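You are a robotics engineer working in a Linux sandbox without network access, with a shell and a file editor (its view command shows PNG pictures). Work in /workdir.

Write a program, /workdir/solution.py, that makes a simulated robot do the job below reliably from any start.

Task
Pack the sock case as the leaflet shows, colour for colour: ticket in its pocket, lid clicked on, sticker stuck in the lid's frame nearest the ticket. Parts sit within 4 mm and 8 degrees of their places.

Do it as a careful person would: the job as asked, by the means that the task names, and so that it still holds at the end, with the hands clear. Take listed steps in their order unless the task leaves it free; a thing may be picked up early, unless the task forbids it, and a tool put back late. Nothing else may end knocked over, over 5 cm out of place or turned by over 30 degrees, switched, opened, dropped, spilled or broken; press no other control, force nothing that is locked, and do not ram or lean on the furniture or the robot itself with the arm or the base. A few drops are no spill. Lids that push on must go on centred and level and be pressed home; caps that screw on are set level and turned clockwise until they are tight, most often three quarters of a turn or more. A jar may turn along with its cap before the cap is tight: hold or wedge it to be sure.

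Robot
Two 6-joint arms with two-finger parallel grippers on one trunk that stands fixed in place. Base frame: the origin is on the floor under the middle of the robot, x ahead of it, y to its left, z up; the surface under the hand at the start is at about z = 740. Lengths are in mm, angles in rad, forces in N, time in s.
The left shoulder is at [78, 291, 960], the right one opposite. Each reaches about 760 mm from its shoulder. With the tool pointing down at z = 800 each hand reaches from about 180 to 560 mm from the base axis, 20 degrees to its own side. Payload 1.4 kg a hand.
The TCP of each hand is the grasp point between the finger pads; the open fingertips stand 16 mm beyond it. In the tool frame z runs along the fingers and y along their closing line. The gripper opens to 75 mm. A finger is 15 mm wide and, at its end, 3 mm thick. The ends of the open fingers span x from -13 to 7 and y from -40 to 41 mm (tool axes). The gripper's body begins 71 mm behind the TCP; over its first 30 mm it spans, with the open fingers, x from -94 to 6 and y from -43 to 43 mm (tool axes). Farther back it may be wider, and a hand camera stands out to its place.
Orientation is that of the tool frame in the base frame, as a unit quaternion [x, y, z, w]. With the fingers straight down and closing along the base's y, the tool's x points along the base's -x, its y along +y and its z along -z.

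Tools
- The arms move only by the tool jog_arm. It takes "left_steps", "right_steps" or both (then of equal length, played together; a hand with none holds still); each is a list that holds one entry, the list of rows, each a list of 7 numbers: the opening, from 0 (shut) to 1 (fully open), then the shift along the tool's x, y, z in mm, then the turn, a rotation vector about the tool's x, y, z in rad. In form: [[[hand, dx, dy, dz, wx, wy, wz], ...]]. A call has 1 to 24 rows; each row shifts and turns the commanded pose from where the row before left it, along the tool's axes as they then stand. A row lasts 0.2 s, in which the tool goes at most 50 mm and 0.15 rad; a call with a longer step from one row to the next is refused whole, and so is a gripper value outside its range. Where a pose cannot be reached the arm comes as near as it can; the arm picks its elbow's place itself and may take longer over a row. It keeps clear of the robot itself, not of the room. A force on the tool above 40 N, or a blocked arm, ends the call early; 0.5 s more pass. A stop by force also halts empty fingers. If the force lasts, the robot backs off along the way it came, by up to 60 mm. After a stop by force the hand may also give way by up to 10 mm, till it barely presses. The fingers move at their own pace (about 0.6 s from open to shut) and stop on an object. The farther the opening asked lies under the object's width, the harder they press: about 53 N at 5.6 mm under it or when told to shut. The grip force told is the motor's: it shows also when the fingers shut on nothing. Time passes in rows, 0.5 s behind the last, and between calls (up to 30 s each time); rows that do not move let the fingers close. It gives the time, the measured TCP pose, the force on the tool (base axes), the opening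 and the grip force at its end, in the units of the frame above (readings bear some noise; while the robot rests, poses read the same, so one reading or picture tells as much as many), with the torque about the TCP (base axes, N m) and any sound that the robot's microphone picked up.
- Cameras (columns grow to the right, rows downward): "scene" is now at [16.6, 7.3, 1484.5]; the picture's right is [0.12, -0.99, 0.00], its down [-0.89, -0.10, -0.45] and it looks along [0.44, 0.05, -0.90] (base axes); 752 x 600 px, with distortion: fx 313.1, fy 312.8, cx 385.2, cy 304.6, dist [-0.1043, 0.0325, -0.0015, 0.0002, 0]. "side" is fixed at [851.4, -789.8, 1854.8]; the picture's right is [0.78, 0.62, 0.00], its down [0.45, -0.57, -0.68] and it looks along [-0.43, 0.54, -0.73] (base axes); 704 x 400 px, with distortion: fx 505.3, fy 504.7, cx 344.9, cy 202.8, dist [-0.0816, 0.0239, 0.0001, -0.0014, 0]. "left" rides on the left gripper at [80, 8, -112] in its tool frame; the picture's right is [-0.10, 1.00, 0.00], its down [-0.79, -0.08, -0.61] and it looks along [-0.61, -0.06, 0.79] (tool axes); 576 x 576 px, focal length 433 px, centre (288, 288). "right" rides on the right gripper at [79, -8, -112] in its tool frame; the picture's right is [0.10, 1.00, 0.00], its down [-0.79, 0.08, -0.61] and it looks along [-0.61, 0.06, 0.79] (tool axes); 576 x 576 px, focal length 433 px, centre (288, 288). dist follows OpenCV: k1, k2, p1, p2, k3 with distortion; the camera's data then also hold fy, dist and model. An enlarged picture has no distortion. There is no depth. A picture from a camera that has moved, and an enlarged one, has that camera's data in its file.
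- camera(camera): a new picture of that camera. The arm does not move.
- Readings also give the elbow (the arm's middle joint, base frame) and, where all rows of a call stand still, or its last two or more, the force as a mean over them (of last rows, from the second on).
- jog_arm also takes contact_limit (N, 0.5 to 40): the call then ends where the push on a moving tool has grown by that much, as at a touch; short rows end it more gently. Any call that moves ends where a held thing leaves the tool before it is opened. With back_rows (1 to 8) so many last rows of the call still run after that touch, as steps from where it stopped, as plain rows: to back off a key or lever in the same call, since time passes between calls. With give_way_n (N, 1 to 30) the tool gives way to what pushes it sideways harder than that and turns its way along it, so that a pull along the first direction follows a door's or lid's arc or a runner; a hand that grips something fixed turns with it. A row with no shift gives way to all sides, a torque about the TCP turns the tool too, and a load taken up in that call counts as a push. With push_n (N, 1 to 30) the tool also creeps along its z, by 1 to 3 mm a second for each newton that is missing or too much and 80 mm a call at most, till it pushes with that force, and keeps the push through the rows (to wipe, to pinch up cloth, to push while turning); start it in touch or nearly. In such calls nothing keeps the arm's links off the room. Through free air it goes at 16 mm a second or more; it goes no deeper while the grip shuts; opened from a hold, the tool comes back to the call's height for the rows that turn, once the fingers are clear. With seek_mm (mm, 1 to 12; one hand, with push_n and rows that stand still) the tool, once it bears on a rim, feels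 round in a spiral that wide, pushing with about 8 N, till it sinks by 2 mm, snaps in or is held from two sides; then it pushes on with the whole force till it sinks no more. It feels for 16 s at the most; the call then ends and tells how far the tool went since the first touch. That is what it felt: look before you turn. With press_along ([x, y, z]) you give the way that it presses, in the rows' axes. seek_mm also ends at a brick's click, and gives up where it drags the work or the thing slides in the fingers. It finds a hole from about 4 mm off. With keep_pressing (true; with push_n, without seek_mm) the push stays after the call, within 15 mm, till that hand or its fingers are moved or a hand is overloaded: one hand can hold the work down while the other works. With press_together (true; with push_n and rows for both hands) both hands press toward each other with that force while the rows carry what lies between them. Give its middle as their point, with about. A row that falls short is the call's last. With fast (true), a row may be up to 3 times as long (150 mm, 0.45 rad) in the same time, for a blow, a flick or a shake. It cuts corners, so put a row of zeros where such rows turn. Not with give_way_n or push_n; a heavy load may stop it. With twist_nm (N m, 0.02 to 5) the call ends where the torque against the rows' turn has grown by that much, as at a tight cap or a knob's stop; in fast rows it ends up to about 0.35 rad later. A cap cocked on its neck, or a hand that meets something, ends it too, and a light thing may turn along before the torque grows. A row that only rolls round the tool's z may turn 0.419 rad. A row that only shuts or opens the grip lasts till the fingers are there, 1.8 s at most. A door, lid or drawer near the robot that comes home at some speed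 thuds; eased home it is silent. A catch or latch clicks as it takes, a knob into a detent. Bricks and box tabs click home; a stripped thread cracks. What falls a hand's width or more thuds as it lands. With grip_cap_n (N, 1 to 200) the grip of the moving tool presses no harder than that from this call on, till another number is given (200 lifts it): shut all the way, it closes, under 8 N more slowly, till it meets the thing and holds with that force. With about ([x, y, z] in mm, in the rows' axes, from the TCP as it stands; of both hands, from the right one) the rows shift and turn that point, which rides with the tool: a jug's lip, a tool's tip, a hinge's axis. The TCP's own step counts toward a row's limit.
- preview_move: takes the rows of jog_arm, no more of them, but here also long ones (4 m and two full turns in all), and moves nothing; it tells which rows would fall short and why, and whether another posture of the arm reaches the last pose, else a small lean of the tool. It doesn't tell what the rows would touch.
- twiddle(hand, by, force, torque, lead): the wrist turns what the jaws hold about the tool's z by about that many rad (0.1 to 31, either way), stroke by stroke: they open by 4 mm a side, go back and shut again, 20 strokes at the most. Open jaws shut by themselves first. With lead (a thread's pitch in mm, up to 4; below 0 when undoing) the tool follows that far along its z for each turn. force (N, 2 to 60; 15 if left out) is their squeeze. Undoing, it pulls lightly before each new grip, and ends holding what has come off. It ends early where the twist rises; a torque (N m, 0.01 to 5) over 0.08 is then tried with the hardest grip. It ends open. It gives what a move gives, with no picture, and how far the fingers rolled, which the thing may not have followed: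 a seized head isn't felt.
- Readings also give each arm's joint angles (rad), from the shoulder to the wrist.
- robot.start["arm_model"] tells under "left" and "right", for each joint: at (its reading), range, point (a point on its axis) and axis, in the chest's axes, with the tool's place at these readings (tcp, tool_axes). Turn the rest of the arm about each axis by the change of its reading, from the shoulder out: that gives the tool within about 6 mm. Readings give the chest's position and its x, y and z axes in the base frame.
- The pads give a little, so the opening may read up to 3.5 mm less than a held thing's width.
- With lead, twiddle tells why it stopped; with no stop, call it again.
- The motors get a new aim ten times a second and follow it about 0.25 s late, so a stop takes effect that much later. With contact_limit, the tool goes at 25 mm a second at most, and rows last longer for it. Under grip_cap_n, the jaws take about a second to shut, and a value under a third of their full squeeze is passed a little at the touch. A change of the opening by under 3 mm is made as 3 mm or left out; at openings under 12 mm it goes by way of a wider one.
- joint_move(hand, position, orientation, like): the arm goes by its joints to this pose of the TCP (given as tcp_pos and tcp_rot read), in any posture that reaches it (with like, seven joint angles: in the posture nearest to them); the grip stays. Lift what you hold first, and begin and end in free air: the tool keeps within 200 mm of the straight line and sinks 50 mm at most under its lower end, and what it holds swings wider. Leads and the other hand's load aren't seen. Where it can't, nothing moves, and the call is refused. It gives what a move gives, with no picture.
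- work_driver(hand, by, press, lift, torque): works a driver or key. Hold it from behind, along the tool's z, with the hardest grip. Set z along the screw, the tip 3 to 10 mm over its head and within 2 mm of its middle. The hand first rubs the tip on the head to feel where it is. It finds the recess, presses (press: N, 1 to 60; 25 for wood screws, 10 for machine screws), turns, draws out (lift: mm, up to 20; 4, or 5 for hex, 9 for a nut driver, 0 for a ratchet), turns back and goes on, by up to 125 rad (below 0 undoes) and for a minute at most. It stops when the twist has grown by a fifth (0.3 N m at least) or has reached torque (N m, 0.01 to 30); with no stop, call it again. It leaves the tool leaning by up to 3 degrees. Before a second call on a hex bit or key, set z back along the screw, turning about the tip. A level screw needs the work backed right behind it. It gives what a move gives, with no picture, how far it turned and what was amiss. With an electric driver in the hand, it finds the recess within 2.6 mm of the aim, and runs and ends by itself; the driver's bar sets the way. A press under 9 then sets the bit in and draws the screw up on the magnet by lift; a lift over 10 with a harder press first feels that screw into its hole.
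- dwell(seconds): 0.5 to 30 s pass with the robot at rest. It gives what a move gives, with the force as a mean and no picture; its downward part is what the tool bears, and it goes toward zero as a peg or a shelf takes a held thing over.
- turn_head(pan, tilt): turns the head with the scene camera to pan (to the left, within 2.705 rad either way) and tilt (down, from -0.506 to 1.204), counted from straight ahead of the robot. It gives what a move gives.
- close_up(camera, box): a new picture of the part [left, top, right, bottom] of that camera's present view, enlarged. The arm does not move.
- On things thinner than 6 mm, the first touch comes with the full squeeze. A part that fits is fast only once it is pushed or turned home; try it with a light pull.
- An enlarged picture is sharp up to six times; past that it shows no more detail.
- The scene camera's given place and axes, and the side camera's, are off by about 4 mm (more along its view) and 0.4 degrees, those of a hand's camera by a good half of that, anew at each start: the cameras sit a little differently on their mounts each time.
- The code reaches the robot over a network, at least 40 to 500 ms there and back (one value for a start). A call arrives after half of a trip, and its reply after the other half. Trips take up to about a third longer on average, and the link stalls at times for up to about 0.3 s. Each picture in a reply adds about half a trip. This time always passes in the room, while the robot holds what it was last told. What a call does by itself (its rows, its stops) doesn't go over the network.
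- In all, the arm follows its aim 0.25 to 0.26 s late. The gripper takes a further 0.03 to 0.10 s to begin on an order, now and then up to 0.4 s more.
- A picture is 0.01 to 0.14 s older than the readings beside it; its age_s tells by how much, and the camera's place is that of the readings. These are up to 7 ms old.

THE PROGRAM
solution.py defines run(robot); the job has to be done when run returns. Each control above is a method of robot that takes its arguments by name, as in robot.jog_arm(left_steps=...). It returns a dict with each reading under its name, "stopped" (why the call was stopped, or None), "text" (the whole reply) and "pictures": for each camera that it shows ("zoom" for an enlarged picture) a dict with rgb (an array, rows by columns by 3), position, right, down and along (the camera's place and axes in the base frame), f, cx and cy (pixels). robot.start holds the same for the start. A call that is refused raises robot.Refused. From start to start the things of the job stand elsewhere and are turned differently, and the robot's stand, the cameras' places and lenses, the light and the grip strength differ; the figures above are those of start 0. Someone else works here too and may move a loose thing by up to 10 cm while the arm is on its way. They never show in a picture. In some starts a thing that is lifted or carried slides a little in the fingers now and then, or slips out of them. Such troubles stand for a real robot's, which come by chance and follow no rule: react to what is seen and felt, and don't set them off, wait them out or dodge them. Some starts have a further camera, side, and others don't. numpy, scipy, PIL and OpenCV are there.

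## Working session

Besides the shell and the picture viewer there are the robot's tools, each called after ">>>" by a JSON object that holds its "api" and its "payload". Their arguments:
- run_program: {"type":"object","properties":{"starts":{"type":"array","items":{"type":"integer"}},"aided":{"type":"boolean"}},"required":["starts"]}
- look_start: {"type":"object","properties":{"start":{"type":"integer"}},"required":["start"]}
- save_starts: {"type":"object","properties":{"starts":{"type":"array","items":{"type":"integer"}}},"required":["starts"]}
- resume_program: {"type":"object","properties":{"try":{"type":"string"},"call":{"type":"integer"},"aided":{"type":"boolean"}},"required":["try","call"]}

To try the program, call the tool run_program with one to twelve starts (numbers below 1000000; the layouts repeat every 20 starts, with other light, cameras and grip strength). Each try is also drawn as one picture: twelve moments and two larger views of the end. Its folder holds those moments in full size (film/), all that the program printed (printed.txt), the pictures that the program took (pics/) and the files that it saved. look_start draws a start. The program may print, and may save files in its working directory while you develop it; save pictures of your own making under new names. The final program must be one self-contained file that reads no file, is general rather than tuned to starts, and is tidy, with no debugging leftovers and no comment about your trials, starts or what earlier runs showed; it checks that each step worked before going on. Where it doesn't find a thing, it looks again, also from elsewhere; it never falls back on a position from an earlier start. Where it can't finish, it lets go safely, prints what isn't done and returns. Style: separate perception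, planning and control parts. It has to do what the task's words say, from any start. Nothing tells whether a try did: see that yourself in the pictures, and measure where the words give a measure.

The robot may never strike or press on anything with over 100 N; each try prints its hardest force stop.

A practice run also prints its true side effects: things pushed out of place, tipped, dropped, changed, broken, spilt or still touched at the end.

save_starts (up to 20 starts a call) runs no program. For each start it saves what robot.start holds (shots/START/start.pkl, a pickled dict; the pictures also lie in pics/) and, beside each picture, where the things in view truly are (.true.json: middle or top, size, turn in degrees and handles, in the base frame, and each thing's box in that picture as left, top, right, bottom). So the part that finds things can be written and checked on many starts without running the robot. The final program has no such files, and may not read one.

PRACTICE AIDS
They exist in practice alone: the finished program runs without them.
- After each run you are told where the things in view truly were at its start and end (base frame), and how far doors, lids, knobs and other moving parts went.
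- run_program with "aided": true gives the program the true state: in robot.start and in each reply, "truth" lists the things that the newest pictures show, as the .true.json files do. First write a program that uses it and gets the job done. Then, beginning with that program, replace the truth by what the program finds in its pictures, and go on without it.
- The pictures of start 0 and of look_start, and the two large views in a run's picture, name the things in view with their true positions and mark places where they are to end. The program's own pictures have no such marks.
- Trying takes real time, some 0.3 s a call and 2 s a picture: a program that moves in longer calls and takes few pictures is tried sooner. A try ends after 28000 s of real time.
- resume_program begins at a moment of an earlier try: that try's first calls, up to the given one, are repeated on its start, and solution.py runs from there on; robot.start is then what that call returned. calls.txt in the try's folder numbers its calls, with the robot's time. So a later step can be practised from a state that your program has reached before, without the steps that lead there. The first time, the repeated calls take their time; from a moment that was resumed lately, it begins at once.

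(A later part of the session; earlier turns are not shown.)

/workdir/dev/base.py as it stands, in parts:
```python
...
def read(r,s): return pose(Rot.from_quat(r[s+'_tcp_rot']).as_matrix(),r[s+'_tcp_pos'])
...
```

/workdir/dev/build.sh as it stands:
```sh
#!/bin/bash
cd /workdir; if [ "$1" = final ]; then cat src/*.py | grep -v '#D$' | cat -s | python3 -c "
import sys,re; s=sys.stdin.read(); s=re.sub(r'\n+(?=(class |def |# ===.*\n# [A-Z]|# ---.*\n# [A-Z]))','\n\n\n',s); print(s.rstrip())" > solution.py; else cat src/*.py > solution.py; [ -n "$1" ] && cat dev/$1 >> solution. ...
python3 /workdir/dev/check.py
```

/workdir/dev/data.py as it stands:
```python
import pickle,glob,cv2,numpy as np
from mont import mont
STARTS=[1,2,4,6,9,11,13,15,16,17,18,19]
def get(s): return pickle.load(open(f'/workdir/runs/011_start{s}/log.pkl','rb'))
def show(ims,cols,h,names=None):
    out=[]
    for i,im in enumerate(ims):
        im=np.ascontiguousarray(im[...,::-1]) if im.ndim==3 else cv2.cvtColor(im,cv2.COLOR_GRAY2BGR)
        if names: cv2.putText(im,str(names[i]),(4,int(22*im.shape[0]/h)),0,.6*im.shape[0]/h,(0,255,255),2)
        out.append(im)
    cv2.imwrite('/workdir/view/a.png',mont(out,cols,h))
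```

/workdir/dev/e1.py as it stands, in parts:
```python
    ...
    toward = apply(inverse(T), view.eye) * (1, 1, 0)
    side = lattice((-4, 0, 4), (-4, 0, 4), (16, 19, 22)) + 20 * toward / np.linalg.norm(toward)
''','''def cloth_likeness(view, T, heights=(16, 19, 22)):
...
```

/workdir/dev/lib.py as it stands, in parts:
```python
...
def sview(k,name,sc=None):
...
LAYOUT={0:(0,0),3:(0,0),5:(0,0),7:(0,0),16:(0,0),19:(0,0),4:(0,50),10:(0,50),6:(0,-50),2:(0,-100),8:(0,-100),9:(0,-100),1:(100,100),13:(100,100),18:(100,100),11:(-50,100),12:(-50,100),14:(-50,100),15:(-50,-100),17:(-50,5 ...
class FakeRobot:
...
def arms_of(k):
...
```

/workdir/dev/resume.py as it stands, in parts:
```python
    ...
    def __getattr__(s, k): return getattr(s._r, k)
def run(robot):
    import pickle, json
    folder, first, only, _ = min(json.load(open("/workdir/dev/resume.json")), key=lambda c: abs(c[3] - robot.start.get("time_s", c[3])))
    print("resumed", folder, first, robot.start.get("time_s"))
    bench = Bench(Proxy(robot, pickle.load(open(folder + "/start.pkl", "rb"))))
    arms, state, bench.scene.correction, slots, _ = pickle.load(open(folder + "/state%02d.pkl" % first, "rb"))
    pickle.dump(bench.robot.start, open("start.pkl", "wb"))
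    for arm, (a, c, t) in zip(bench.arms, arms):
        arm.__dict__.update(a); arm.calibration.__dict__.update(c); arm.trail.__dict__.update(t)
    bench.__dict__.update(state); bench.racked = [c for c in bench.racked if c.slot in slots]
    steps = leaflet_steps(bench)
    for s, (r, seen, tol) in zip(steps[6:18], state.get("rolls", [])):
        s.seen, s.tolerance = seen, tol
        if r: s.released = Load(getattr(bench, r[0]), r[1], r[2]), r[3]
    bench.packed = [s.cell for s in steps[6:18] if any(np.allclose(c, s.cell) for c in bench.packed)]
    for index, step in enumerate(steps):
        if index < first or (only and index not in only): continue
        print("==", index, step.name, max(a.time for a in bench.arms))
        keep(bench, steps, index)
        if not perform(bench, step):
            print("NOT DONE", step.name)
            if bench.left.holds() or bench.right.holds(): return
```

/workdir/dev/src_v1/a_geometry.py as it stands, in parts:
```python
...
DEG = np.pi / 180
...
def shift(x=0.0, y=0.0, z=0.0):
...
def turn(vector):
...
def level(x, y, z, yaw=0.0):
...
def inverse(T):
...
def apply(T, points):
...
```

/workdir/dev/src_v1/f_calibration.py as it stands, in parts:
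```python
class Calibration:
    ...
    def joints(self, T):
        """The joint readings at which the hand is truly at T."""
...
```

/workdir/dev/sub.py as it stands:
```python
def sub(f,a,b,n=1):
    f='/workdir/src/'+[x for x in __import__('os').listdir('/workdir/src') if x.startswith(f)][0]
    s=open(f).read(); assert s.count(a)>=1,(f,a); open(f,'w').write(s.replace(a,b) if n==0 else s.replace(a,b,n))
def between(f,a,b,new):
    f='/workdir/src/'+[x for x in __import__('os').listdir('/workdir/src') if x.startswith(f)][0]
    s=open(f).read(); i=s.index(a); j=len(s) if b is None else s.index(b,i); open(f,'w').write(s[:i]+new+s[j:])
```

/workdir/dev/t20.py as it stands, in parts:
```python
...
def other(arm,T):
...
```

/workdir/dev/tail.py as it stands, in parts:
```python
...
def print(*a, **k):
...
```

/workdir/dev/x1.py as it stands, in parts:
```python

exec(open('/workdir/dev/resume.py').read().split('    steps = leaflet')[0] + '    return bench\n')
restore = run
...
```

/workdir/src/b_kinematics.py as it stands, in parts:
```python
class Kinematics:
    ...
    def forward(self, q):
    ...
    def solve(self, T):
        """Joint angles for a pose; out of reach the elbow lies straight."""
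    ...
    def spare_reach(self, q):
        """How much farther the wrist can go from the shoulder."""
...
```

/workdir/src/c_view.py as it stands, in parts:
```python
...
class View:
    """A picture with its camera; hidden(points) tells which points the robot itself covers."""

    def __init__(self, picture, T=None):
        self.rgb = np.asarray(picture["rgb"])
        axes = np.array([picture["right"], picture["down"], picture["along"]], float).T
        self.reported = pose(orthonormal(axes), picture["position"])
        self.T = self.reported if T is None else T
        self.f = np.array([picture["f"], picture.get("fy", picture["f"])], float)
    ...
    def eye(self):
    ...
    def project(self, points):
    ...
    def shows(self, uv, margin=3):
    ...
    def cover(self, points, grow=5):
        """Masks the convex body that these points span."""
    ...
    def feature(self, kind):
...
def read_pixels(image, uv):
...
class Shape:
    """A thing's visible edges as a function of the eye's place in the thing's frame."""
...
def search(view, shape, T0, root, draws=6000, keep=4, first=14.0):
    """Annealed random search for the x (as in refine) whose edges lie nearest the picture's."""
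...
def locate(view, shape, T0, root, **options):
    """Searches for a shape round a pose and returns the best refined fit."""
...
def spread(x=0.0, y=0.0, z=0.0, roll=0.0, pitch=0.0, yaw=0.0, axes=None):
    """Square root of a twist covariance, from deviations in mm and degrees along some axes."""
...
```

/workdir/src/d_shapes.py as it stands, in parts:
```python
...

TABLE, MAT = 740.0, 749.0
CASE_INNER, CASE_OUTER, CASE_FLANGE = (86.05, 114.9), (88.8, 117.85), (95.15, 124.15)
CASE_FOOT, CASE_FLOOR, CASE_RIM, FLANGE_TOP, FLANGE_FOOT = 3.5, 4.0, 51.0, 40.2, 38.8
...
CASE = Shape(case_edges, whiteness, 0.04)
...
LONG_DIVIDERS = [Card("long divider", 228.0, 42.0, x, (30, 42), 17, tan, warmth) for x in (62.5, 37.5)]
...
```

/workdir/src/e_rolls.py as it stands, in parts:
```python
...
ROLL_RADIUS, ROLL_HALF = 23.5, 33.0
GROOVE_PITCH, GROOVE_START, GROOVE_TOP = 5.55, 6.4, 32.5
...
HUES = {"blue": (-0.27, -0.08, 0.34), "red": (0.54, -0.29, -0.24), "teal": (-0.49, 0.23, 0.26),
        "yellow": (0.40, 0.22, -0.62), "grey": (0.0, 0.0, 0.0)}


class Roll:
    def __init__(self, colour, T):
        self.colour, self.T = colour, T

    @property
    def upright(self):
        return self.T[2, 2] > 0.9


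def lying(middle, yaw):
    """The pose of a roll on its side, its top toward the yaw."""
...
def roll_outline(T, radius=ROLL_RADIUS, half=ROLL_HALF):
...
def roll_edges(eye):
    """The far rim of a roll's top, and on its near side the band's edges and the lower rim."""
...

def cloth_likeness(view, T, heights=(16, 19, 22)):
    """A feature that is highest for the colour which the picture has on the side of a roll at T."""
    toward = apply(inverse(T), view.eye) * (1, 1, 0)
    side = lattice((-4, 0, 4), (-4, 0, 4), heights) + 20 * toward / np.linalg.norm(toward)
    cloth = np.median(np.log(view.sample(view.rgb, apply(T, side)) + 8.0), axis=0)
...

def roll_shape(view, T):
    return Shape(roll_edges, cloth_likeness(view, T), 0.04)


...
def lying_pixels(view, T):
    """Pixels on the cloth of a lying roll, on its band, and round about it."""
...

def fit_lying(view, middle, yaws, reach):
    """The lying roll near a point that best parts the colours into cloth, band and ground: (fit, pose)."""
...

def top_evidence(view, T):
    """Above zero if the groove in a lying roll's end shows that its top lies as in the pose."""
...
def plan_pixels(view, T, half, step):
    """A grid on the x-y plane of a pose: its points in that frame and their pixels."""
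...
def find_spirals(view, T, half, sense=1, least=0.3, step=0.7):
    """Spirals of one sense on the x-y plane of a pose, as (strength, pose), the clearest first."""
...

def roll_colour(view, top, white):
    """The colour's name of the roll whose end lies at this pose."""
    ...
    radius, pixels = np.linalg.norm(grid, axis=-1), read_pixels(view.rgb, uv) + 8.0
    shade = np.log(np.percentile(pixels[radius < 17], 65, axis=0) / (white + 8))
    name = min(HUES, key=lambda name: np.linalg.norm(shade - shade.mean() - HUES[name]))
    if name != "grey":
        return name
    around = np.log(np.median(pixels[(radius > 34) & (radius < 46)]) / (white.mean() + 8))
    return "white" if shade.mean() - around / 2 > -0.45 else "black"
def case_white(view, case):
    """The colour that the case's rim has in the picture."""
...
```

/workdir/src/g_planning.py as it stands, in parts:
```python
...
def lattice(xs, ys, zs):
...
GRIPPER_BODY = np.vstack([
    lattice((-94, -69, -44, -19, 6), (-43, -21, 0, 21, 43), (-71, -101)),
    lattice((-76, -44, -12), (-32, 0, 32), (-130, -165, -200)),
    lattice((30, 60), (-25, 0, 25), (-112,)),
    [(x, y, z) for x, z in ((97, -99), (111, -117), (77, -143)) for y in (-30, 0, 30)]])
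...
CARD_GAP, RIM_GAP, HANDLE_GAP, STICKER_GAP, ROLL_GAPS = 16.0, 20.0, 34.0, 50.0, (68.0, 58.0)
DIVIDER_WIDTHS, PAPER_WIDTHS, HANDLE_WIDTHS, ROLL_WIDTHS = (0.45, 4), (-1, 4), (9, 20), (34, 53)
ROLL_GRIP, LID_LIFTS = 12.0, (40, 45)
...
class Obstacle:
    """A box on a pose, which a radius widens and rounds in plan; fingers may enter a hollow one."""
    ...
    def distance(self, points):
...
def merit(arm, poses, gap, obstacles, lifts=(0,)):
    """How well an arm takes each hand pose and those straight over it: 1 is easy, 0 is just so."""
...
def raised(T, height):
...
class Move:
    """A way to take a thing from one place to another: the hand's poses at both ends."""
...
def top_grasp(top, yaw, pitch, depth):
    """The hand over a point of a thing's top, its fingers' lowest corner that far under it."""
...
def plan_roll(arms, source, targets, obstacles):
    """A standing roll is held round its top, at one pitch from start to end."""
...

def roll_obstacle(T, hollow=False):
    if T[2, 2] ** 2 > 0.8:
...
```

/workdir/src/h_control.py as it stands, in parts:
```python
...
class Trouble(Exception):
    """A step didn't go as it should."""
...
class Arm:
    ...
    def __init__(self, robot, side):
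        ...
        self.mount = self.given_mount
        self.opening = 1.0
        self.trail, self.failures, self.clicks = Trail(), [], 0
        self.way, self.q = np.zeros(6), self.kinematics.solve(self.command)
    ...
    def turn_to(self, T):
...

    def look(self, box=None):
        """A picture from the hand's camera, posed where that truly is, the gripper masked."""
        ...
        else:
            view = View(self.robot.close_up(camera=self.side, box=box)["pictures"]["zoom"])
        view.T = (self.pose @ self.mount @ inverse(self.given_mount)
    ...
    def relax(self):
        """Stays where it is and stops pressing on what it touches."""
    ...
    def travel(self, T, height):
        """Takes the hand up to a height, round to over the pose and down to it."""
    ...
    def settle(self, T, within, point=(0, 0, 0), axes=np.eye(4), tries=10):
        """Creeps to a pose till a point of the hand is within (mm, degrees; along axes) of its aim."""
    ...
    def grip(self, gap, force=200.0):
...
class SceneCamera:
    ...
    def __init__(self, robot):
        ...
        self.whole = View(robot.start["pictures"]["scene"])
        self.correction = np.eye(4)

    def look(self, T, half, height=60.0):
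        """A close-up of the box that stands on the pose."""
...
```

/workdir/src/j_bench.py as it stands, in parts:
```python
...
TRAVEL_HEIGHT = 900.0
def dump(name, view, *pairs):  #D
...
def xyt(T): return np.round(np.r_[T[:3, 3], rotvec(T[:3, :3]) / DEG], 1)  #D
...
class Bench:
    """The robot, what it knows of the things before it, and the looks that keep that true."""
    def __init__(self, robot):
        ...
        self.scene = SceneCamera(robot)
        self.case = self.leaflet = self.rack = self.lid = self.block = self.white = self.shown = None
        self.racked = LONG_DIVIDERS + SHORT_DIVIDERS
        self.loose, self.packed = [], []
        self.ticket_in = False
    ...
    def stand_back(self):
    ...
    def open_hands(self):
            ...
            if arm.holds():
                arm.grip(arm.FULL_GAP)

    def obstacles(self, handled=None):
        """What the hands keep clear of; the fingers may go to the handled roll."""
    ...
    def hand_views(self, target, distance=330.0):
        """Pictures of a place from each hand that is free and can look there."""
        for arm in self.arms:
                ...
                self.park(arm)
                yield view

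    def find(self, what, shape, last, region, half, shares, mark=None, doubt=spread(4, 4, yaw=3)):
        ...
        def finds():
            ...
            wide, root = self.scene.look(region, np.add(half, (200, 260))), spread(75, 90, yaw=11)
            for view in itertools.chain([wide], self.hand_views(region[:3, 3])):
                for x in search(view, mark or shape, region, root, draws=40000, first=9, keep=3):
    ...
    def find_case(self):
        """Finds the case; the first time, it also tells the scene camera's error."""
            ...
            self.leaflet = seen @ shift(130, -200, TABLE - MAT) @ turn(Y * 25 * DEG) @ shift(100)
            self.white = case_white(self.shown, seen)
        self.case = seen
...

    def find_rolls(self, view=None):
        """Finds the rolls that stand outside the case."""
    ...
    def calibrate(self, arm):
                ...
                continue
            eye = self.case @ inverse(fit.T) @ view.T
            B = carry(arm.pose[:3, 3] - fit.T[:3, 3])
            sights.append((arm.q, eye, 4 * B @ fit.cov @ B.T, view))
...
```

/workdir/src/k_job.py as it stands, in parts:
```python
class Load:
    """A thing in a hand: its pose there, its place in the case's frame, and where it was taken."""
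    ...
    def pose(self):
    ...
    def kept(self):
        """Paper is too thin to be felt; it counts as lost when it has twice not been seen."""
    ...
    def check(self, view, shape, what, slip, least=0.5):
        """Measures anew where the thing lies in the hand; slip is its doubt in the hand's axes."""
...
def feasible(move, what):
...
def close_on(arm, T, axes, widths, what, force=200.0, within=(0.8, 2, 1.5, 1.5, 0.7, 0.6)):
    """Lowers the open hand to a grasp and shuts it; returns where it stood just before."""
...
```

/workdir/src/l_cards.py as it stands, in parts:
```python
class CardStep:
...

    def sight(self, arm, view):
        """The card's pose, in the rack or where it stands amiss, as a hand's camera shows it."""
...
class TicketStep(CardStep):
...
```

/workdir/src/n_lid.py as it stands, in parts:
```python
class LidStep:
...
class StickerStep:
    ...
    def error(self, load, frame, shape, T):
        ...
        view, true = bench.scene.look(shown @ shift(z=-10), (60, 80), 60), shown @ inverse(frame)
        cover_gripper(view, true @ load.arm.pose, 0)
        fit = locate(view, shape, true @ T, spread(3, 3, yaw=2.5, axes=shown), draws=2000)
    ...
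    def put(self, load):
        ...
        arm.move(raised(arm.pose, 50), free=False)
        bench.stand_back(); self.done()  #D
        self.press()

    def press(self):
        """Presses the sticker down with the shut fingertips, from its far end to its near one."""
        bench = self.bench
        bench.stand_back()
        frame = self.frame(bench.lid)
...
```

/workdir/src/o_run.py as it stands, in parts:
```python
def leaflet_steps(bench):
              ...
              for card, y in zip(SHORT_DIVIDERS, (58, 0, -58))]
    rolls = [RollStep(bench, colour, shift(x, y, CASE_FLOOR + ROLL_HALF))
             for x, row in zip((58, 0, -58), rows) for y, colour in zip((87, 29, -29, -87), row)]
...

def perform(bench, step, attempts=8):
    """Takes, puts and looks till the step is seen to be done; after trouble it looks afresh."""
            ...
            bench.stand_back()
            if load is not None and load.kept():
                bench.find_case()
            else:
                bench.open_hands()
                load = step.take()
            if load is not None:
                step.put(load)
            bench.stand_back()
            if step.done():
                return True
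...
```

```bash
cd /workdir/dev; grep -h "  cell" ../runs/0{1,2}*/printed.txt | python3 -c "
import sys,re,collections
d=collections.defaultdict(list)
for l in sys.stdin:
    m=re.search(r'float\d*\(([\d.]+)\), array\(\[ *([-\d.]+) *, *([-\d.]+) *\]\), .(\w+)',l)
    if m: d[m[4]].append([float(m[i]) for i in (1,2,3)])
    else: d['none'].append([0,0,0])
import numpy as np
for k,v in d.items(): v=np.array(v); print(k,len(v),v[:,0].min(),np.median(v[:,0]),v[:,1:].mean(0).round(1),v[:,1:].std(0).round(1))
"
cat > /tmp/e.py <<'E'
import sys; sys.path.insert(0,'/workdir/dev')
from sub import *
# perception
between('e_','class Roll:','def lying(','''class Roll:
    """A standing roll; upside down, its groove winds in the sense -1."""

    def __init__(self, colour, T, sense):
        self.colour, self.T, self.sense = colour, T, sense


''')
sub('e_','''def cloth_likeness(view, T, heights=(16, 19, 22)):''','''def cloth_likeness(view, T):''')
sub('e_','(-4, 0, 4), heights)','(-4, 0, 4), (16, 19, 22))')
sub('e_','''def roll_shape(view, T):
    return Shape(roll_edges, cloth_likeness(view, T), 0.04)
''','''def roll_shape(view, T, sense):
    mirror = np.array([1, sense, 1])
    return Shape(lambda eye: roll_edges(eye * mirror) * np.tile(mirror, 3), cloth_likeness(view, T), 0.04)
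''')
between('e_','def fit_lying','def top_evidence','''def parting(cloth, other):
    """How cleanly two sets of colours fall apart, from 0 to 1, for each row of them."""
    start = cloth.mean(1, keepdims=True)
    way = other.mean(1, keepdims=True) - start
    way /= (np.linalg.norm(way, axis=-1, keepdims=True) + 0.02) ** 2
    low, high = (np.clip((((part - start) * way).sum(-1) - 0.2) / 0.6, 0, 1).mean(1) for part in (cloth, other))
    return high - low


def fit_lying(view, middle, yaws, reach):
    """The lying roll near a point that best parts its cloth from its band and the ground: (fit, pose)."""
    steps = np.linspace(-reach, reach, 15)
    shifts = lattice(steps, steps, (0,))
    moved = (view.project(middle + shifts) - view.project(middle))[:, None]
    fits = np.zeros((len(yaws), len(shifts)))
    for k, yaw in enumerate(yaws):
        parts = lying_pixels(view, lying(middle, yaw))
        if all(view.shows(uv).mean() > 0.5 for uv in parts):
            cloth, band, ground = (read_pixels(view.feature(tint), uv[view.shows(uv)] + moved) for uv in parts)
            fits[k] = (parting(cloth, band) + parting(cloth, ground)) / 2
    best = np.exp((fits - fits.max()) / 0.008)
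    best /= best.sum()
    yaw = np.angle(best.sum(1) @ np.exp(2j * (yaws - yaws.mean()))) / 2 + yaws.mean()
    return fits.max(), lying(middle + best.sum(0) @ shifts, yaw)


def refine_lying(view, T, reach):
    """Fits a lying roll near a pose: (fit, pose)."""
    for reach, swing in ((reach, 20), (4, 8)):
        yaws = np.arctan2(T[1, 2], T[0, 2]) + np.linspace(-swing, swing, 9) * DEG
        fit, T = fit_lying(view, T[:3, 3], yaws, reach)
    return fit, T


def find_lying(view, T, half, colour, ground):
    """Lying rolls of a colour round a pose, as (fit, pose); ground(point) is the height under them."""
    shade = np.log((cv2.GaussianBlur(view.rgb, (0, 0), 1) + 8.0) / (view.white + 8)).astype(np.float32)
    light = shade.mean(-1)
    hues, hue = shade - light[..., None], np.array(HUES.get(colour, HUES["grey"]), np.float32)
    cloth = np.clip(1.5 - np.linalg.norm(hues - hue, axis=-1) / (0.09 + 0.3 * np.linalg.norm(hue)), 0, 1)
    if colour not in HUES:
        cloth *= (light > -0.8) == (colour == "white")
    grid, uv = plan_pixels(view, T, half, 4.0)
    filled = cv2.blur(read_pixels(cloth, uv) * view.shows(uv), (11, 11))
    amount = cv2.GaussianBlur(filled - cv2.blur(filled, (31, 31)), (0, 0), 2)
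    for i, j in np.argwhere((amount == ndimage.maximum_filter(amount, 15)) & (amount > 0.12)):
        middle = apply(T, grid[i, j])
        middle[2] = ground(middle) + ROLL_RADIUS
        fit, roll = refine_lying(view, fit_lying(view, middle, np.arange(0, 180, 12) * DEG, 24)[1], 6)
        body, band, _ = lying_pixels(view, roll)
        if (np.median(read_pixels(cloth, body)) > 0.3 and np.median(read_pixels(light, band)) > -1
                and np.linalg.norm(np.median(read_pixels(hues, band), axis=0) - BAND_HUE) < 0.13):
            yield fit, roll


''')
sub('e_','''"grey": (0.0, 0.0, 0.0)}
''','''"grey": (0.0, 0.0, 0.0)}
BAND_HUE = (0.09, 0.03, -0.12)
''')
sub('e_','def roll_colour(view, top, white):','def roll_colour(view, top):')
sub('e_','axis=0) / (white + 8))\n    name','axis=0) / (view.white + 8))\n    name')
sub('e_','(white.mean() + 8)','(view.white.mean() + 8)')
sub('c_','''    """A picture with its camera; hidden(points) tells which points the robot itself covers."""

    def __init__(self, picture, T=None):
        self.rgb = np.asarray(picture["rgb"])''','''    """A picture with its camera's pose and its white; the mask marks what is known to be covered."""

    def __init__(self, picture, white=None):
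        self.rgb, self.white = np.asarray(picture["rgb"]), white''')
sub('c_','self.T = self.reported if T is None else T','self.T = self.reported')
# control
sub('h_','''        self.opening = 1.0
''','''        self.opening, self.white = 1.0, None
''')
between('h_','    def look(self, box=None):','        cover_gripper','''    def look(self):
        """A picture from the hand's camera, posed where that truly is, the gripper masked."""
        view = View(self.robot.camera(camera=self.side)["pictures"][self.side], self.white)
        self.turn_to(view.reported @ inverse(self.given_mount))
        view.T = (self.pose @ self.mount @ inverse(self.given_mount)
                  @ inverse(self.kinematics.forward(self.motors)) @ view.reported)
''')
sub('h_','self.correction = np.eye(4)','self.correction, self.white = np.eye(4), None')
sub('h_','box=box)["pictures"]["zoom"])','box=box)["pictures"]["zoom"], self.white)')
# planning
between('g_','def roll_obstacle',None,'''def plan_righting(arm, source, spots, obstacles):
    """Stands a lying roll on one of the spots; if the wrist can't, lays it there so that it then can."""
    ways = list(itertools.product((0, 180), range(-60, 61, 5), (0, 8)))
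    grasps = np.array([turn(-Y * np.pi / 2) @ top_grasp(X * along + Z * ROLL_RADIUS, yaw * DEG, pitch * DEG, 35)
                       for yaw, pitch, along in ways])
    places = list(itertools.product(spots, np.arange(0, 360, 15) * DEG))
    standing = np.array([level(*spot, MAT + ROLL_HALF, yaw) for spot, yaw in places])
    laid = np.array([lying((*spot, MAT + ROLL_RADIUS), yaw) for spot, yaw in places])

    def merits(targets):
        poses = targets @ grasps[:, None]
        twist = np.abs(arm.kinematics.solve(poses)[..., 4:]).sum(-1)
        return merit(arm, poses, arm.FULL_GAP, obstacles, (0, 55)) - 0.02 * twist

    picks, stands = merits(source[None]), merits(standing)
    targets, ends = standing, stands
    if np.minimum(picks, stands).max() < 0.2:
        lays = merits(laid)
        targets, ends = laid, np.minimum(lays, np.minimum(lays, stands.max(1, keepdims=True)).max(0))
    scores = np.minimum(picks, ends) + 0.1 * (picks + ends)
    g, t = np.unravel_index(scores.argmax(), scores.shape)
    return Move(scores[g, t], min(picks[g, 0], ends[g, t]), arm, source @ grasps[g], targets[t] @ grasps[g])


def roll_obstacle(T, hollow=False):
    return Obstacle(pose(p=T[:3, 3] - Z * ROLL_HALF), (0, 0), 2 * ROLL_HALF, ROLL_RADIUS, hollow)
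''')
# bench
sub('j_','self.block = self.white = self.shown','self.block = self.shown')
sub('j_','self.loose, self.packed = [], []','self.loose, self.packed, self.vacated = [], [], []\n        self.mat = None')
sub('j_','''                arm.grip(arm.FULL_GAP)
''','''                arm.grip(arm.gap + 14)
''')
sub('j_','''        """Pictures of a place from each hand that is free and can look there."""''','''        """Each hand that is free and can look at a place, with its picture of it."""''')
sub('j_','                yield view\n','                yield arm, view\n')
sub('j_','for view in itertools.chain([wide], self.hand_views(region[:3, 3])):','for _, view in itertools.chain([(None, wide)], self.hand_views(region[:3, 3])):')
sub('j_','self.white = case_white(self.shown, seen)','self.mat, self.scene.white = seen, case_white(self.shown, seen)')
between('j_','    def find_rolls','    def sight(self','''    def roll_views(self):
        """Pictures of where the rolls wait, from the head and then from the hands."""
        yield self.scene.look(self.mat @ shift(-50, 230), (280, 330))
        for _, view in self.hand_views(apply(self.mat, (-20, 260, 40)), 400.0):
            yield view

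    def find_rolls(self, wanted=None):
        """Finds the rolls that stand outside the cells; for a wanted colour it looks farther."""
        self.loose = []
        tops = self.mat @ shift(-50, 200, ROLL_HALF + GROOVE_TOP)
        for view in self.roll_views():
            for sense in (1, -1):
                for _, top in find_spirals(view, tops, (330, 420), sense, 0.36):
                    known = [roll.T for roll in self.loose] + [self.case @ cell for cell in self.packed]
                    if all(np.linalg.norm((T - top)[:2, 3]) > 30 for T in known):
                        self.loose.append(Roll(roll_colour(view, top), top @ shift(z=-GROOVE_TOP), sense))
            print("  rolls", [(r.colour[:3], *np.round(r.T[:2, 3]).astype(int).tolist()) + ("down",) * (r.sense < 0) for r in self.loose])  #D
            if wanted is None or self.standing(wanted):
                return

    def standing(self, colour):
        return [roll for roll in self.loose if roll.colour == colour]

    def ground(self, point):
        """The height of what a loose roll rests on: the dividers, the mat or the table beyond it."""
        if (np.abs(apply(inverse(self.case), point)[:2]) < CASE_INNER).all():
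            return MAT + CASE_FLOOR + LONG_DIVIDERS[0].height
        return MAT if apply(inverse(self.mat), point)[0] < MAT_EDGE else TABLE

    def find_lying_roll(self, colour):
        """The pose of a roll that lies on its side."""
        for view in self.roll_views():
            for roll in self.loose:
                view.cover(roll_outline(roll.T), 2)
            found = find_lying(view, self.mat @ shift(-50, 200, 20), (330, 420), colour, self.ground)
            fit, T = max(found, key=lambda roll: roll[0], default=(0, None))
            print("  lying", fit, T is not None and xyt(T)[:3])  #D
            if fit > 0.72 * self.strictness ** 0.5:
                near = self.scene.look(pose(p=T[:3, 3] - 30 * Z), (70, 70))
                print("  top", top_evidence(near, T), top_evidence(view, T)); dump("lying", near)  #D
                return T if top_evidence(near, T) + top_evidence(view, T) > 0 else T @ turn(Y * np.pi)
        raise Trouble(f"no {colour} roll is found")

    def free_spots(self):
        """Places on the mat where rolls have stood, the inmost first."""
        stood = np.array(self.vacated + [apply(self.mat, (-60, 260, 0))[:2]])
        stood = stood[np.argsort(np.linalg.norm(stood - stood.mean(0), axis=1))]
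        things = self.obstacles()
        return sorted(stood, key=lambda spot: -min(60, *(o.distance(np.r_[spot, MAT + 20]) for o in things)))[:6]

''')
sub('j_','''            eye = self.case @ inverse(fit.T) @ view.T
''','''            eye, arm.white = self.case @ inverse(fit.T) @ view.T, case_white(view, fit.T)
''')
sub('d_','TABLE, MAT = 740.0, 749.0','TABLE, MAT, MAT_EDGE = 740.0, 749.0, 108.0')
open('/workdir/src/m_rolls.py','w').write('''class RollsStep:
    """The rolls go into their cells, those first that stand ready; nudged ones are centred again."""

    name = "the rolls in the middle of their cells"

    def __init__(self, bench, cells):
        self.bench, self.drift = bench, np.zeros(3)
        self.cells = [CellStep(bench, colour, cell, self.drift) for colour, cell in cells]
        self.open = list(self.cells)

    def take(self):
        bench = self.bench
        bench.find_rolls()
        while self.open:
            keep(bench, self, 18 - len(self.open))  #D
            cell = min(self.open, key=lambda cell: not cell.ready())
            print("==", 18 - len(self.open), cell.name, max(a.time for a in bench.arms))  #D
            self.open.remove(cell)
            if not cell.ready():
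                bench.find_rolls(cell.colour)
            if cell.ready() or perform(bench, RightingStep(bench, cell.colour)):
                perform(bench, cell)

    def done(self):
        print("== 18 recheck")  #D
        self.open = [cell for cell in self.cells if not cell.done()]
        return not self.open


class CellStep:
    """A roll of one colour goes into the middle of its cell; drift is how far rolls tend to land off."""

    def __init__(self, bench, colour, cell, drift):
        self.bench, self.colour, self.cell, self.drift = bench, colour, cell, drift
        self.what, self.name = f"{colour} roll", f"a {colour} roll in its cell"
        self.released = self.off = None
        self.sense, self.fresh, self.tolerance = 1, False, 2.3

    def ready(self):
        return bool(self.released or self.bench.standing(self.colour))

    def take(self):
        if self.released and self.off is None and self.done():
            return None
        return self.centre() if self.released else self.fetch()

    def fetch(self):
        bench, what = self.bench, self.what
        bench.find_case()
        bench.find_rolls(self.colour)
        if not self.ready():
            raise Trouble(f"no standing {what} is found")
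        target = apply(bench.case, self.cell[:3, 3] - self.drift)
        move, roll = max(((plan_roll(bench.arms, roll.T[:3, 3], [target], bench.obstacles(roll)), roll)
                          for roll in bench.standing(self.colour)), key=lambda choice: choice[0].score)
        arm, grasp, self.sense = feasible(move, what).arm, inverse(roll.T) @ move.pick, roll.sense
        arm.grip(ROLL_GAPS[0])
        arm.travel(raised(move.pick, 50), TRAVEL_HEIGHT)
        view = arm.look()
        seen = bench.sight(arm, view, roll_shape(view, roll.T, roll.sense), roll.T, spread(2, 2, 1, yaw=4),
                           what, 0.3).T
        aim = pose(p=(seen - roll.T)[:3, 3]) @ move.pick
        hand = close_on(arm, aim, aim, ROLL_WIDTHS, what, ROLL_GRIP, (2, 1.5, 2, 1.2, 1.2, 5))
        held = inverse(hand) @ pose(roll.T[:3, :3], seen[:3, 3])
        held[1, 3] = 0
        bench.loose.remove(roll)
        bench.vacated.append(roll.T[:2, 3])
        return Load(arm, held, inverse(bench.case) @ move.place @ inverse(grasp), ROLL_WIDTHS)

    def put(self, load):
        bench, arm = self.bench, load.arm
        arm.travel(load.hand(raised(bench.case @ load.place, 76)), TRAVEL_HEIGHT)
        view = arm.look()
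        load.check(view, roll_shape(view, load.pose, self.sense), self.what, (2.5, 0.5, 2.5, 0.5, 1, 2),
                   0.25 * bench.strictness)
        case = bench.sight_case(arm, view, [roll_outline(load.pose)])
        seat = load.hand(case @ load.place)
        arm.move(raised(seat, 49), step=8)
        arm.settle(raised(seat, 49), (1.2, 1.2, 2, 1.5, 1.5, 8), load.held[:3, 3])
        arm.move(raised(seat, 10), step=8, free=False)
        if (arm.pose - seat)[2, 3] > 25:
            raise Trouble(f"the {self.what} doesn't go into its cell")
        bench.packed.append(self.cell)
        self.fresh = True
        self.set_down(arm, load.held[:3, 3], seat)

    def set_down(self, arm, middle, seat, *way):
        """Lets the roll go just over its seat; middle is its point in the hand."""
        try:
            if way:
                arm.move(*way, step=2, free=False)
            arm.settle(raised(seat, 3.5), (0.8, 0.8, 1.5, 1.5, 1.5, 8), middle, tries=6)
        finally:
            self.released = arm, middle, inverse(self.bench.case) @ raised(arm.pose, (seat - arm.pose)[2, 3])
            arm.grip(ROLL_GAPS[1])
        arm.move(raised(arm.pose, 35), step=10, free=False)

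    def centre(self):
        """Takes the roll again much as it was let go, and shifts it by what it lies off."""
        (arm, middle, hand), case = self.released, self.bench.case
        off, self.off = self.off, None
        arm.grip(ROLL_GAPS[1])
        arm.travel(raised(case @ hand, 35), TRAVEL_HEIGHT)
        grasp = raised(case @ hand, 3)
        close_on(arm, grasp, grasp, ROLL_WIDTHS, self.what, ROLL_GRIP, (1, 1, 2, 1.2, 1.2, 3))
        seat = pose(p=-case[:3, :3] @ off) @ arm.pose
        self.set_down(arm, middle, seat, raised(seat, 5))
        self.released = arm, middle, shift(z=-3) @ self.released[2]

    def views(self):
        """Pictures of the case, each with the case's pose in it: the head's, then the hands'."""
        bench = self.bench
        bench.find_case()
        yield bench.shown, bench.case
        for arm, view in bench.hand_views(apply(bench.case @ self.cell, Z * ROLL_HALF), 260.0):
            mask = view.mask.copy()
            case, view.mask = bench.sight_case(arm, view, least=0.4), mask
            yield view, case

    def done(self):
        """Looks at the cell; notes by how much its roll lies off, or that it is empty."""
        if self.released is None:
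            return False
        for view, case in self.views():
            top = case @ self.cell @ shift(z=GROOVE_TOP)
            tops = find_spirals(view, top, (8, 8), self.sense)
            print("  cell", [(round(float(a), 2), xyt(inverse(top) @ T)[:2], roll_colour(view, T) if view.white is not None else "") for a, T in tops], self.drift)  #D
            if tops:
                break
        else:
            self.bench.packed = [cell for cell in self.bench.packed if cell is not self.cell]
            self.released = None
            return False
        off = (inverse(top) @ tops[0][1])[:3, 3]
        self.drift += 0.25 * off * self.fresh
        self.fresh = False
        if np.linalg.norm(off) > self.tolerance:
            self.off = off
            self.tolerance = min(self.tolerance + 0.2, 3.3)
            return False
        self.tolerance = max(self.tolerance, 2.9)
        return True


class RightingStep:
    """A roll that lies on its side is stood up on the mat."""

    def __init__(self, bench, colour):
        self.bench, self.colour = bench, colour
        self.what, self.name = f"lying {colour} roll", f"a {colour} roll stood up"

    def take(self):
        bench = self.bench
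        source = bench.find_lying_roll(self.colour)
        spots = bench.free_spots()
        arm = min(bench.arms, key=lambda arm: np.linalg.norm(arm.kinematics.base - source[:3, 3])
                  + np.linalg.norm(arm.kinematics.base[:2] - spots[0]))
        move = feasible(plan_righting(arm, source, spots, bench.obstacles()), self.what)
        grasp = inverse(source) @ move.pick
        arm.grip(arm.FULL_GAP)
        arm.travel(raised(move.pick, 55), TRAVEL_HEIGHT)
        view = arm.look()
        fit, seen = refine_lying(view, source, 18)
        print("   sight", fit, xyt(inverse(source) @ seen), "to", xyt(move.place @ inverse(grasp))); dump("lying", view)  #D
        if fit < 0.6 * bench.strictness:
            raise Trouble(f"the {arm.side} hand's camera doesn't show the {self.what} where it should be")
        aim = pose(p=(seen - source)[:3, 3]) @ move.pick
        hand = close_on(arm, aim, aim, ROLL_WIDTHS, self.what, ROLL_GRIP, (2.5, 2.5, 2.5, 2.5, 2.5, 2.5))
        held = inverse(hand) @ aim @ inverse(grasp)
        held[1, 3] = 0
        return Load(arm, held, inverse(bench.case) @ move.place @ inverse(grasp), ROLL_WIDTHS)

    def put(self, load):
        arm, hand = load.arm, load.hand(self.bench.case @ load.place)
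        arm.travel(raised(hand, 30), TRAVEL_HEIGHT + 20)
        arm.move(raised(hand, -3), step=4, free=False)
        print("   down", xyt(inverse(self.bench.case @ load.place) @ load.pose), arm.force)  #D
        arm.look()  #D
        arm.relax()
        arm.grip(arm.FULL_GAP)
        arm.move(raised(arm.pose, 55), step=8, free=False)

    def done(self):
        self.bench.find_rolls()
        return bool(self.bench.standing(self.colour))


''')
between('o_','    rolls = [RollStep','def perform','''    cells = [(colour, shift(x, y, CASE_FLOOR + ROLL_HALF))
             for x, row in zip((58, 0, -58), rows) for y, colour in zip((87, 29, -29, -87), row)]
    return steps + [RollsStep(bench, cells), TicketStep(bench), LidStep(bench), StickerStep(bench)]


''')
sub('o_','''            bench.stand_back()
            if load is not None and load.kept():
                bench.find_case()
            else:
                bench.open_hands()
                load = step.take()
''','''            if load is not None and load.kept():
                bench.stand_back()
                bench.find_case()
            else:
                bench.open_hands()
                bench.stand_back()
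                load = None
                load = step.take()
''')
between('o_','def run(robot)',None,'''def run(robot):
    bench = Bench(robot)
    steps = leaflet_steps(bench)
    import pickle; pickle.dump(robot.start, open("start.pkl", "wb"))  #D
    for index, step in enumerate(steps):
        label = index + 12 * (index > 6)  #D
        if ONLY and label not in ONLY: continue  #D
        print("==", label, step.name, max(a.time for a in bench.arms))  #D
        keep(bench, steps[6], label)  #D
        if not perform(bench, step):
            print("Not done:", "; ".join(step.name for step in steps[index:]))
            return
    print("The case is packed.")


ONLY = None  #D
def keep(bench, rolls, index):  #D
    import pickle  #D
    skip = ("robot", "kinematics", "calibration", "trail")  #D
    arms = [({k: v for k, v in a.__dict__.items() if k not in skip}, {k: v for k, v in a.calibration.__dict__.items() if k not in skip}, a.trail.__dict__) for a in bench.arms]  #D
    state = {k: v for k, v in bench.__dict__.items() if k not in ("robot", "left", "right", "arms", "scene", "racked", "loose", "shown")}  #D
    state["rolls"] = [(s.released and (s.released[0].side, *s.released[1:]), s.sense, s.tolerance) for s in rolls.cells]  #D
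    state["drift"], state["white"] = rolls.drift, bench.scene.white  #D
    pickle.dump((arms, state, bench.scene.correction, [c.slot for c in bench.racked], max(a.time for a in bench.arms)), open("state%02d.pkl" % index, "wb"))  #D
''')
s=open('/workdir/dev/resume.py').read(); i=s.index('    for s, (r, seen, tol)')
open('/workdir/dev/resume.py','w').write(s[:i]+'''    rolls = steps[6]; rolls.drift += state["drift"]; bench.scene.white = state["white"]
    for s, (r, sense, tol) in zip(rolls.cells, state["rolls"]):
        s.sense, s.tolerance = sense, tol
        if r: s.released = (getattr(bench, r[0]), *r[1:])
    rolls.open = [s for s in rolls.cells if not s.released]
    bench.packed = [s.cell for s in rolls.cells if s.released]
    for index, step in enumerate(steps):
        label = index + 12 * (index > 6)
        if (18 if label == 6 else label) < first or (only and label not in only): continue
        print("==", label, step.name, max(a.time for a in bench.arms))
        if label != 6: keep(bench, rolls, label)
        if not perform(bench, step):
            print("NOT DONE", step.name)
            return
''')
E
python3 /tmp/e.py; cd ..; dev/build.sh; grep -n "\.look(box\|look(\[" src/*.py | head; grep -n "white" src/j_bench.py src/k_job.py src/l_cards.py src/n_lid.py
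```

```text
teal 21 0.64 0.71 [1.1 0.9] [1.7 1.8]
white 21 0.7 0.74 [ 1. -1.] [1.5 2.4]
red 15 0.7 0.73 [1.1 0.4] [2.2 1.3]
yellow 11 0.67 0.74 [1.1 0.3] [1.7 1.7]
black 13 0.67 0.69 [ 1.3 -0. ] [1.7 1.5]
blue 10 0.7 0.755 [ 1.6 -0. ] [1.  1.7]
src/j_bench.py:146:            self.mat, self.scene.white = seen, case_white(self.shown, seen)
src/j_bench.py:258:            eye, arm.white = self.case @ inverse(fit.T) @ view.T, case_white(view, fit.T)
```

```bash
cd /workdir/dev; cat > /tmp/e.py <<'E'
import sys; sys.path.insert(0,'/workdir/dev')
from sub import *
sub('o_','                load = None\n','')
sub('m_','raised(case @ hand, 3)','raised(case @ hand, 5)'); sub('m_','shift(z=-3) @','shift(z=-5) @')
E
python3 /tmp/e.py; cat > t25.py <<'E'
from lib import *
TRUE={9:(624,239,7),16:(618,422,-5),17:(574,357,1),18:(727,522,-7),19:(618,251,0)}
for k,(x,y,a) in TRUE.items():
    b=Bench(FakeRobot(get(k)[0])); b.left,b.right=b.arms=arms_of(k); dx,dy=LAYOUT[k]
    b.case=b.mat=level(457+dx,-10+dy,MAT); b.leaflet=b.case@shift(130,-200,TABLE-MAT)@turn(Y*25*DEG)@shift(100)
    b.block=b.case@shift(-177,-30); b.packed=[shift(x_,y_,CASE_FLOOR+ROLL_HALF) for x_ in (58,0,-58) for y_ in (87,29,-29,-87)]
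    v=sview(k,'rolls'); c=sview(k,'case'); v.white=case_white(c,locate(c,CASE,b.case,spread(6,6,yaw=2)).T)
    b.vacated=[T[:2,3] for _,T in find_spirals(v,b.mat@shift(-50,200,65.5),(330,420),1,.36)]
    print(k,len(b.vacated),'mirrored',[round(s,2) for s,_ in find_spirals(v,b.mat@shift(-50,200,65.5),(330,420),-1,.25)],np.round(b.free_spots()).tolist())
    print('  found',[(round(f,2),T[:2,3].round()) for col in ('white','yellow','black','red','blue','teal') for f,T in find_lying(v,b.mat@shift(-50,200,20),(330,420),col,b.ground) if f>.5])
    src=lying((x,y,763.5),a*DEG)
    for it in range(3):
        t=time.time(); m=plan_righting(b.left,src,b.free_spots(),b.obstacles()); dst=m.place@inverse(m.pick)@src
        pit=lambda T: round(np.degrees(np.arcsin(-T[2,0])))
        print('  merit',round(m.merit,2),'pitch',pit(m.pick),pit(m.place),'to',dst[:3,3].round(),dst[:3,2].round(2),'q',b.left.kinematics.solve(m.pick),b.left.kinematics.solve(m.place),round(time.time()-t,1))
        if dst[2,2]>.9: break
        src=dst
E
python3 t25.py
```

```text
Traceback (most recent call last):
  File "/workdir/dev/t25.py", line 4, in <module>
    b=Bench(FakeRobot(get(k)[0])); b.left,b.right=b.arms=arms_of(k); dx,dy=LAYOUT[k]
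  File "<string>", line 1453, in __init__
  File "<string>", line 1394, in __init__
KeyError: 'scene'
```

```bash
cd /workdir/dev; sed -i 's/^    b=Bench(FakeRobot(get(k)\[0\])); /    b=Bench.__new__(Bench); b.rack=b.lid=None; b.loose=[]; b.ticket_in=False; /' t25.py; python3 t25.py
```

```text
9 11 mirrored [np.float64(0.45), np.float64(0.44), np.float64(0.44), np.float64(0.43), np.float64(0.42), np.float64(0.42), np.float64(0.42), np.float64(0.42), np.float64(0.41), np.float64(0.39), np.float64(0.36), np.float64(0.29)] [[397.0, 150.0], [352.0, 224.0], [330.0, 139.0], [486.0, 172.0], [429.0, 78.0], [261.0, 225.0]]
  found [(np.float64(0.88), array([617., 237.]))]
  merit 0.97 pitch 30 30 to [261. 225. 773.] [ 0.26 -0.97  0.  ] q [-0.13  1.07  1.1   0.46 -0.12 -0.22] [-0.17  0.05  2.73  0.13  0.47  1.09] 0.5
  merit 0.98 pitch -40 50 to [429.  78. 782.] [-0.  0.  1.] q [-0.75  0.85  1.87  1.04 -0.35  0.45] [-0.55  0.45  2.36 -0.54 -0.02 -0.01] 0.1
16 11 mirrored [np.float64(0.46), np.float64(0.44), np.float64(0.43), np.float64(0.42), np.float64(0.42), np.float64(0.42), np.float64(0.4), np.float64(0.39), np.float64(0.38), np.float64(0.37), np.float64(0.36), np.float64(0.27)] [[397.0, 250.0], [407.0, 300.0], [324.0, 249.0], [291.0, 352.0], [250.0, 184.0], [425.0, 421.0]]
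  found [(np.float64(0.9), array([621., 426.]))]
  merit 0.97 pitch 30 30 to [291. 352. 772.] [0.5  0.87 0.  ] q [0.24 1.09 1.05 0.5  0.16 0.29] [ 0.06  0.09  2.69  0.05 -0.43 -0.91] 0.6
  merit 0.99 pitch -35 55 to [425. 421. 782.] [-0.  0.  1.] q [ 0.53  0.85  1.78  1.06  0.29 -0.43] [ 0.35  0.38  2.64 -0.83  0.07  0.05] 0.1
17 11 mirrored [np.float64(0.5), np.float64(0.47), np.float64(0.45), np.float64(0.45), np.float64(0.44), np.float64(0.43), np.float64(0.42), np.float64(0.4), np.float64(0.38), np.float64(0.37), np.float64(0.36), np.float64(0.27)] [[352.0, 306.0], [347.0, 300.0], [363.0, 383.0], [269.0, 301.0], [440.0, 291.0], [185.0, 363.0]]
  found [(np.float64(0.55), array([493., 483.])), (np.float64(0.89), array([571., 364.]))]
  merit 0.97 pitch 20 20 to [352. 306. 772.] [0.26 0.97 0.  ] q [0.11 1.01 1.17 0.61 0.03 0.09] [-0.03  0.35  2.28  0.42 -0.34 -1.32] 0.6
  merit 0.97 pitch -40 50 to [440. 291. 782.] [-0. -0.  1.] q [ 0.44  0.91  1.71  1.02  0.51 -0.74] [-0.03  0.33  2.58 -0.64 -0.03 -0.02] 0.2
18 11 mirrored [np.float64(0.48), np.float64(0.46), np.float64(0.46), np.float64(0.44), np.float64(0.41), np.float64(0.41), np.float64(0.4), np.float64(0.39), np.float64(0.39), np.float64(0.38), np.float64(0.34)] [[497.0, 350.0], [511.0, 339.0], [413.0, 363.0], [492.0, 456.0], [416.0, 503.0], [345.0, 443.0]]
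  found [(np.float64(0.86), array([722., 514.]))]
  merit -1.66 pitch 60 60 to [345. 443. 773.] [0.87 0.5  0.  ] q [0.41 1.49 0.53 0.14 0.46 0.29] [ 0.43  0.57  2.95 -1.42 -0.08 -0.05] 0.4
  merit 0.97 pitch 0 0 to [345. 443. 772.] [ 0.71 -0.71  0.  ] q [ 0.47  0.62  1.87  0.65 -0.   -0.05] [ 0.32  0.53  2.03  0.59 -0.    1.11] 0.4
  merit 0.97 pitch -35 55 to [416. 503. 782.] [-0.  0.  1.] q [ 0.1   0.92  1.61  1.03 -0.46  0.79] [ 0.52  0.43  2.53 -0.78 -0.01 -0.  ] 0.1
19 11 mirrored [np.float64(0.47), np.float64(0.46), np.float64(0.45), np.float64(0.44), np.float64(0.44), np.float64(0.43), np.float64(0.43), np.float64(0.41), np.float64(0.41), np.float64(0.4), np.float64(0.39), np.float64(0.25)] [[318.0, 253.0], [397.0, 250.0], [413.0, 253.0], [396.0, 322.0], [357.0, 177.0], [248.0, 289.0]]
  found [(np.float64(0.88), array([614., 259.]))]
  merit 0.97 pitch 25 25 to [318. 253. 773.] [0.71 0.71 0.  ] q [-0.09  1.12  0.98  0.61 -0.04 -0.08] [-0.28  0.21  2.51  0.2  -0.38 -1.02] 0.6
  merit 0.98 pitch -40 50 to [413. 253. 782.] [-0.  0.  1.] q [ 0.17  0.95  1.64  1.16  0.38 -0.5 ] [-0.08  0.27  2.68 -0.67  0.14  0.12] 0.1
```

```bash
cd /workdir/dev; cat > t26.py <<'E'
from lib import *
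k=18;x,y,a=(727,522,-7)
arm=arms_of(k)[0]; print(arm.kinematics.limits.T, arm.calibration.offsets/DEG)
src=lying((x,y,763.5),a*DEG)
for along in (-24,-18):
  for depth in (35,29):
    for skew in (0,15,25):
        best=[]
        for p in range(40,62,2):
            T=src@turn(-Y*np.pi/2)@top_grasp(X*along+Z*ROLL_RADIUS,skew*DEG,p*DEG,depth)
            q=arm.calibration.joints(T)
            best.append((round(float(merit(arm,T[None],75,[],(0,55))[0]),2),p,round(float(arm.kinematics.spare_reach(q))),round(float(apply(T,GRIPPER_BODY)[:,2].min()-MAT))))
        print(along,depth,skew,max(best))
E
python3 t26.py
```

```text
[[-3.02 -1.54  0.51 -1.54 -1.54 -2.06]
 [ 2.58  2.06  3.05  1.54  1.54  2.06]] [-0.65  0.1   0.   -0.05 -0.51  1.02]
-24 35 0 (-0.1, 52, 3, 2)
-24 35 15 (0.27, 50, 11, 7)
-24 35 25 (0.27, 50, 14, 7)
-24 29 0 (-0.06, 54, 9, 2)
-24 29 15 (0.33, 52, 18, 8)
-24 29 25 (0.42, 50, 14, 13)
-18 35 0 (-0.46, 54, 4, -4)
-18 35 15 (0.09, 50, 6, 7)
-18 35 25 (0.22, 50, 9, 7)
-18 29 0 (-0.06, 54, 4, 2)
-18 29 15 (0.33, 52, 13, 8)
-18 29 25 (0.33, 52, 16, 8)
```

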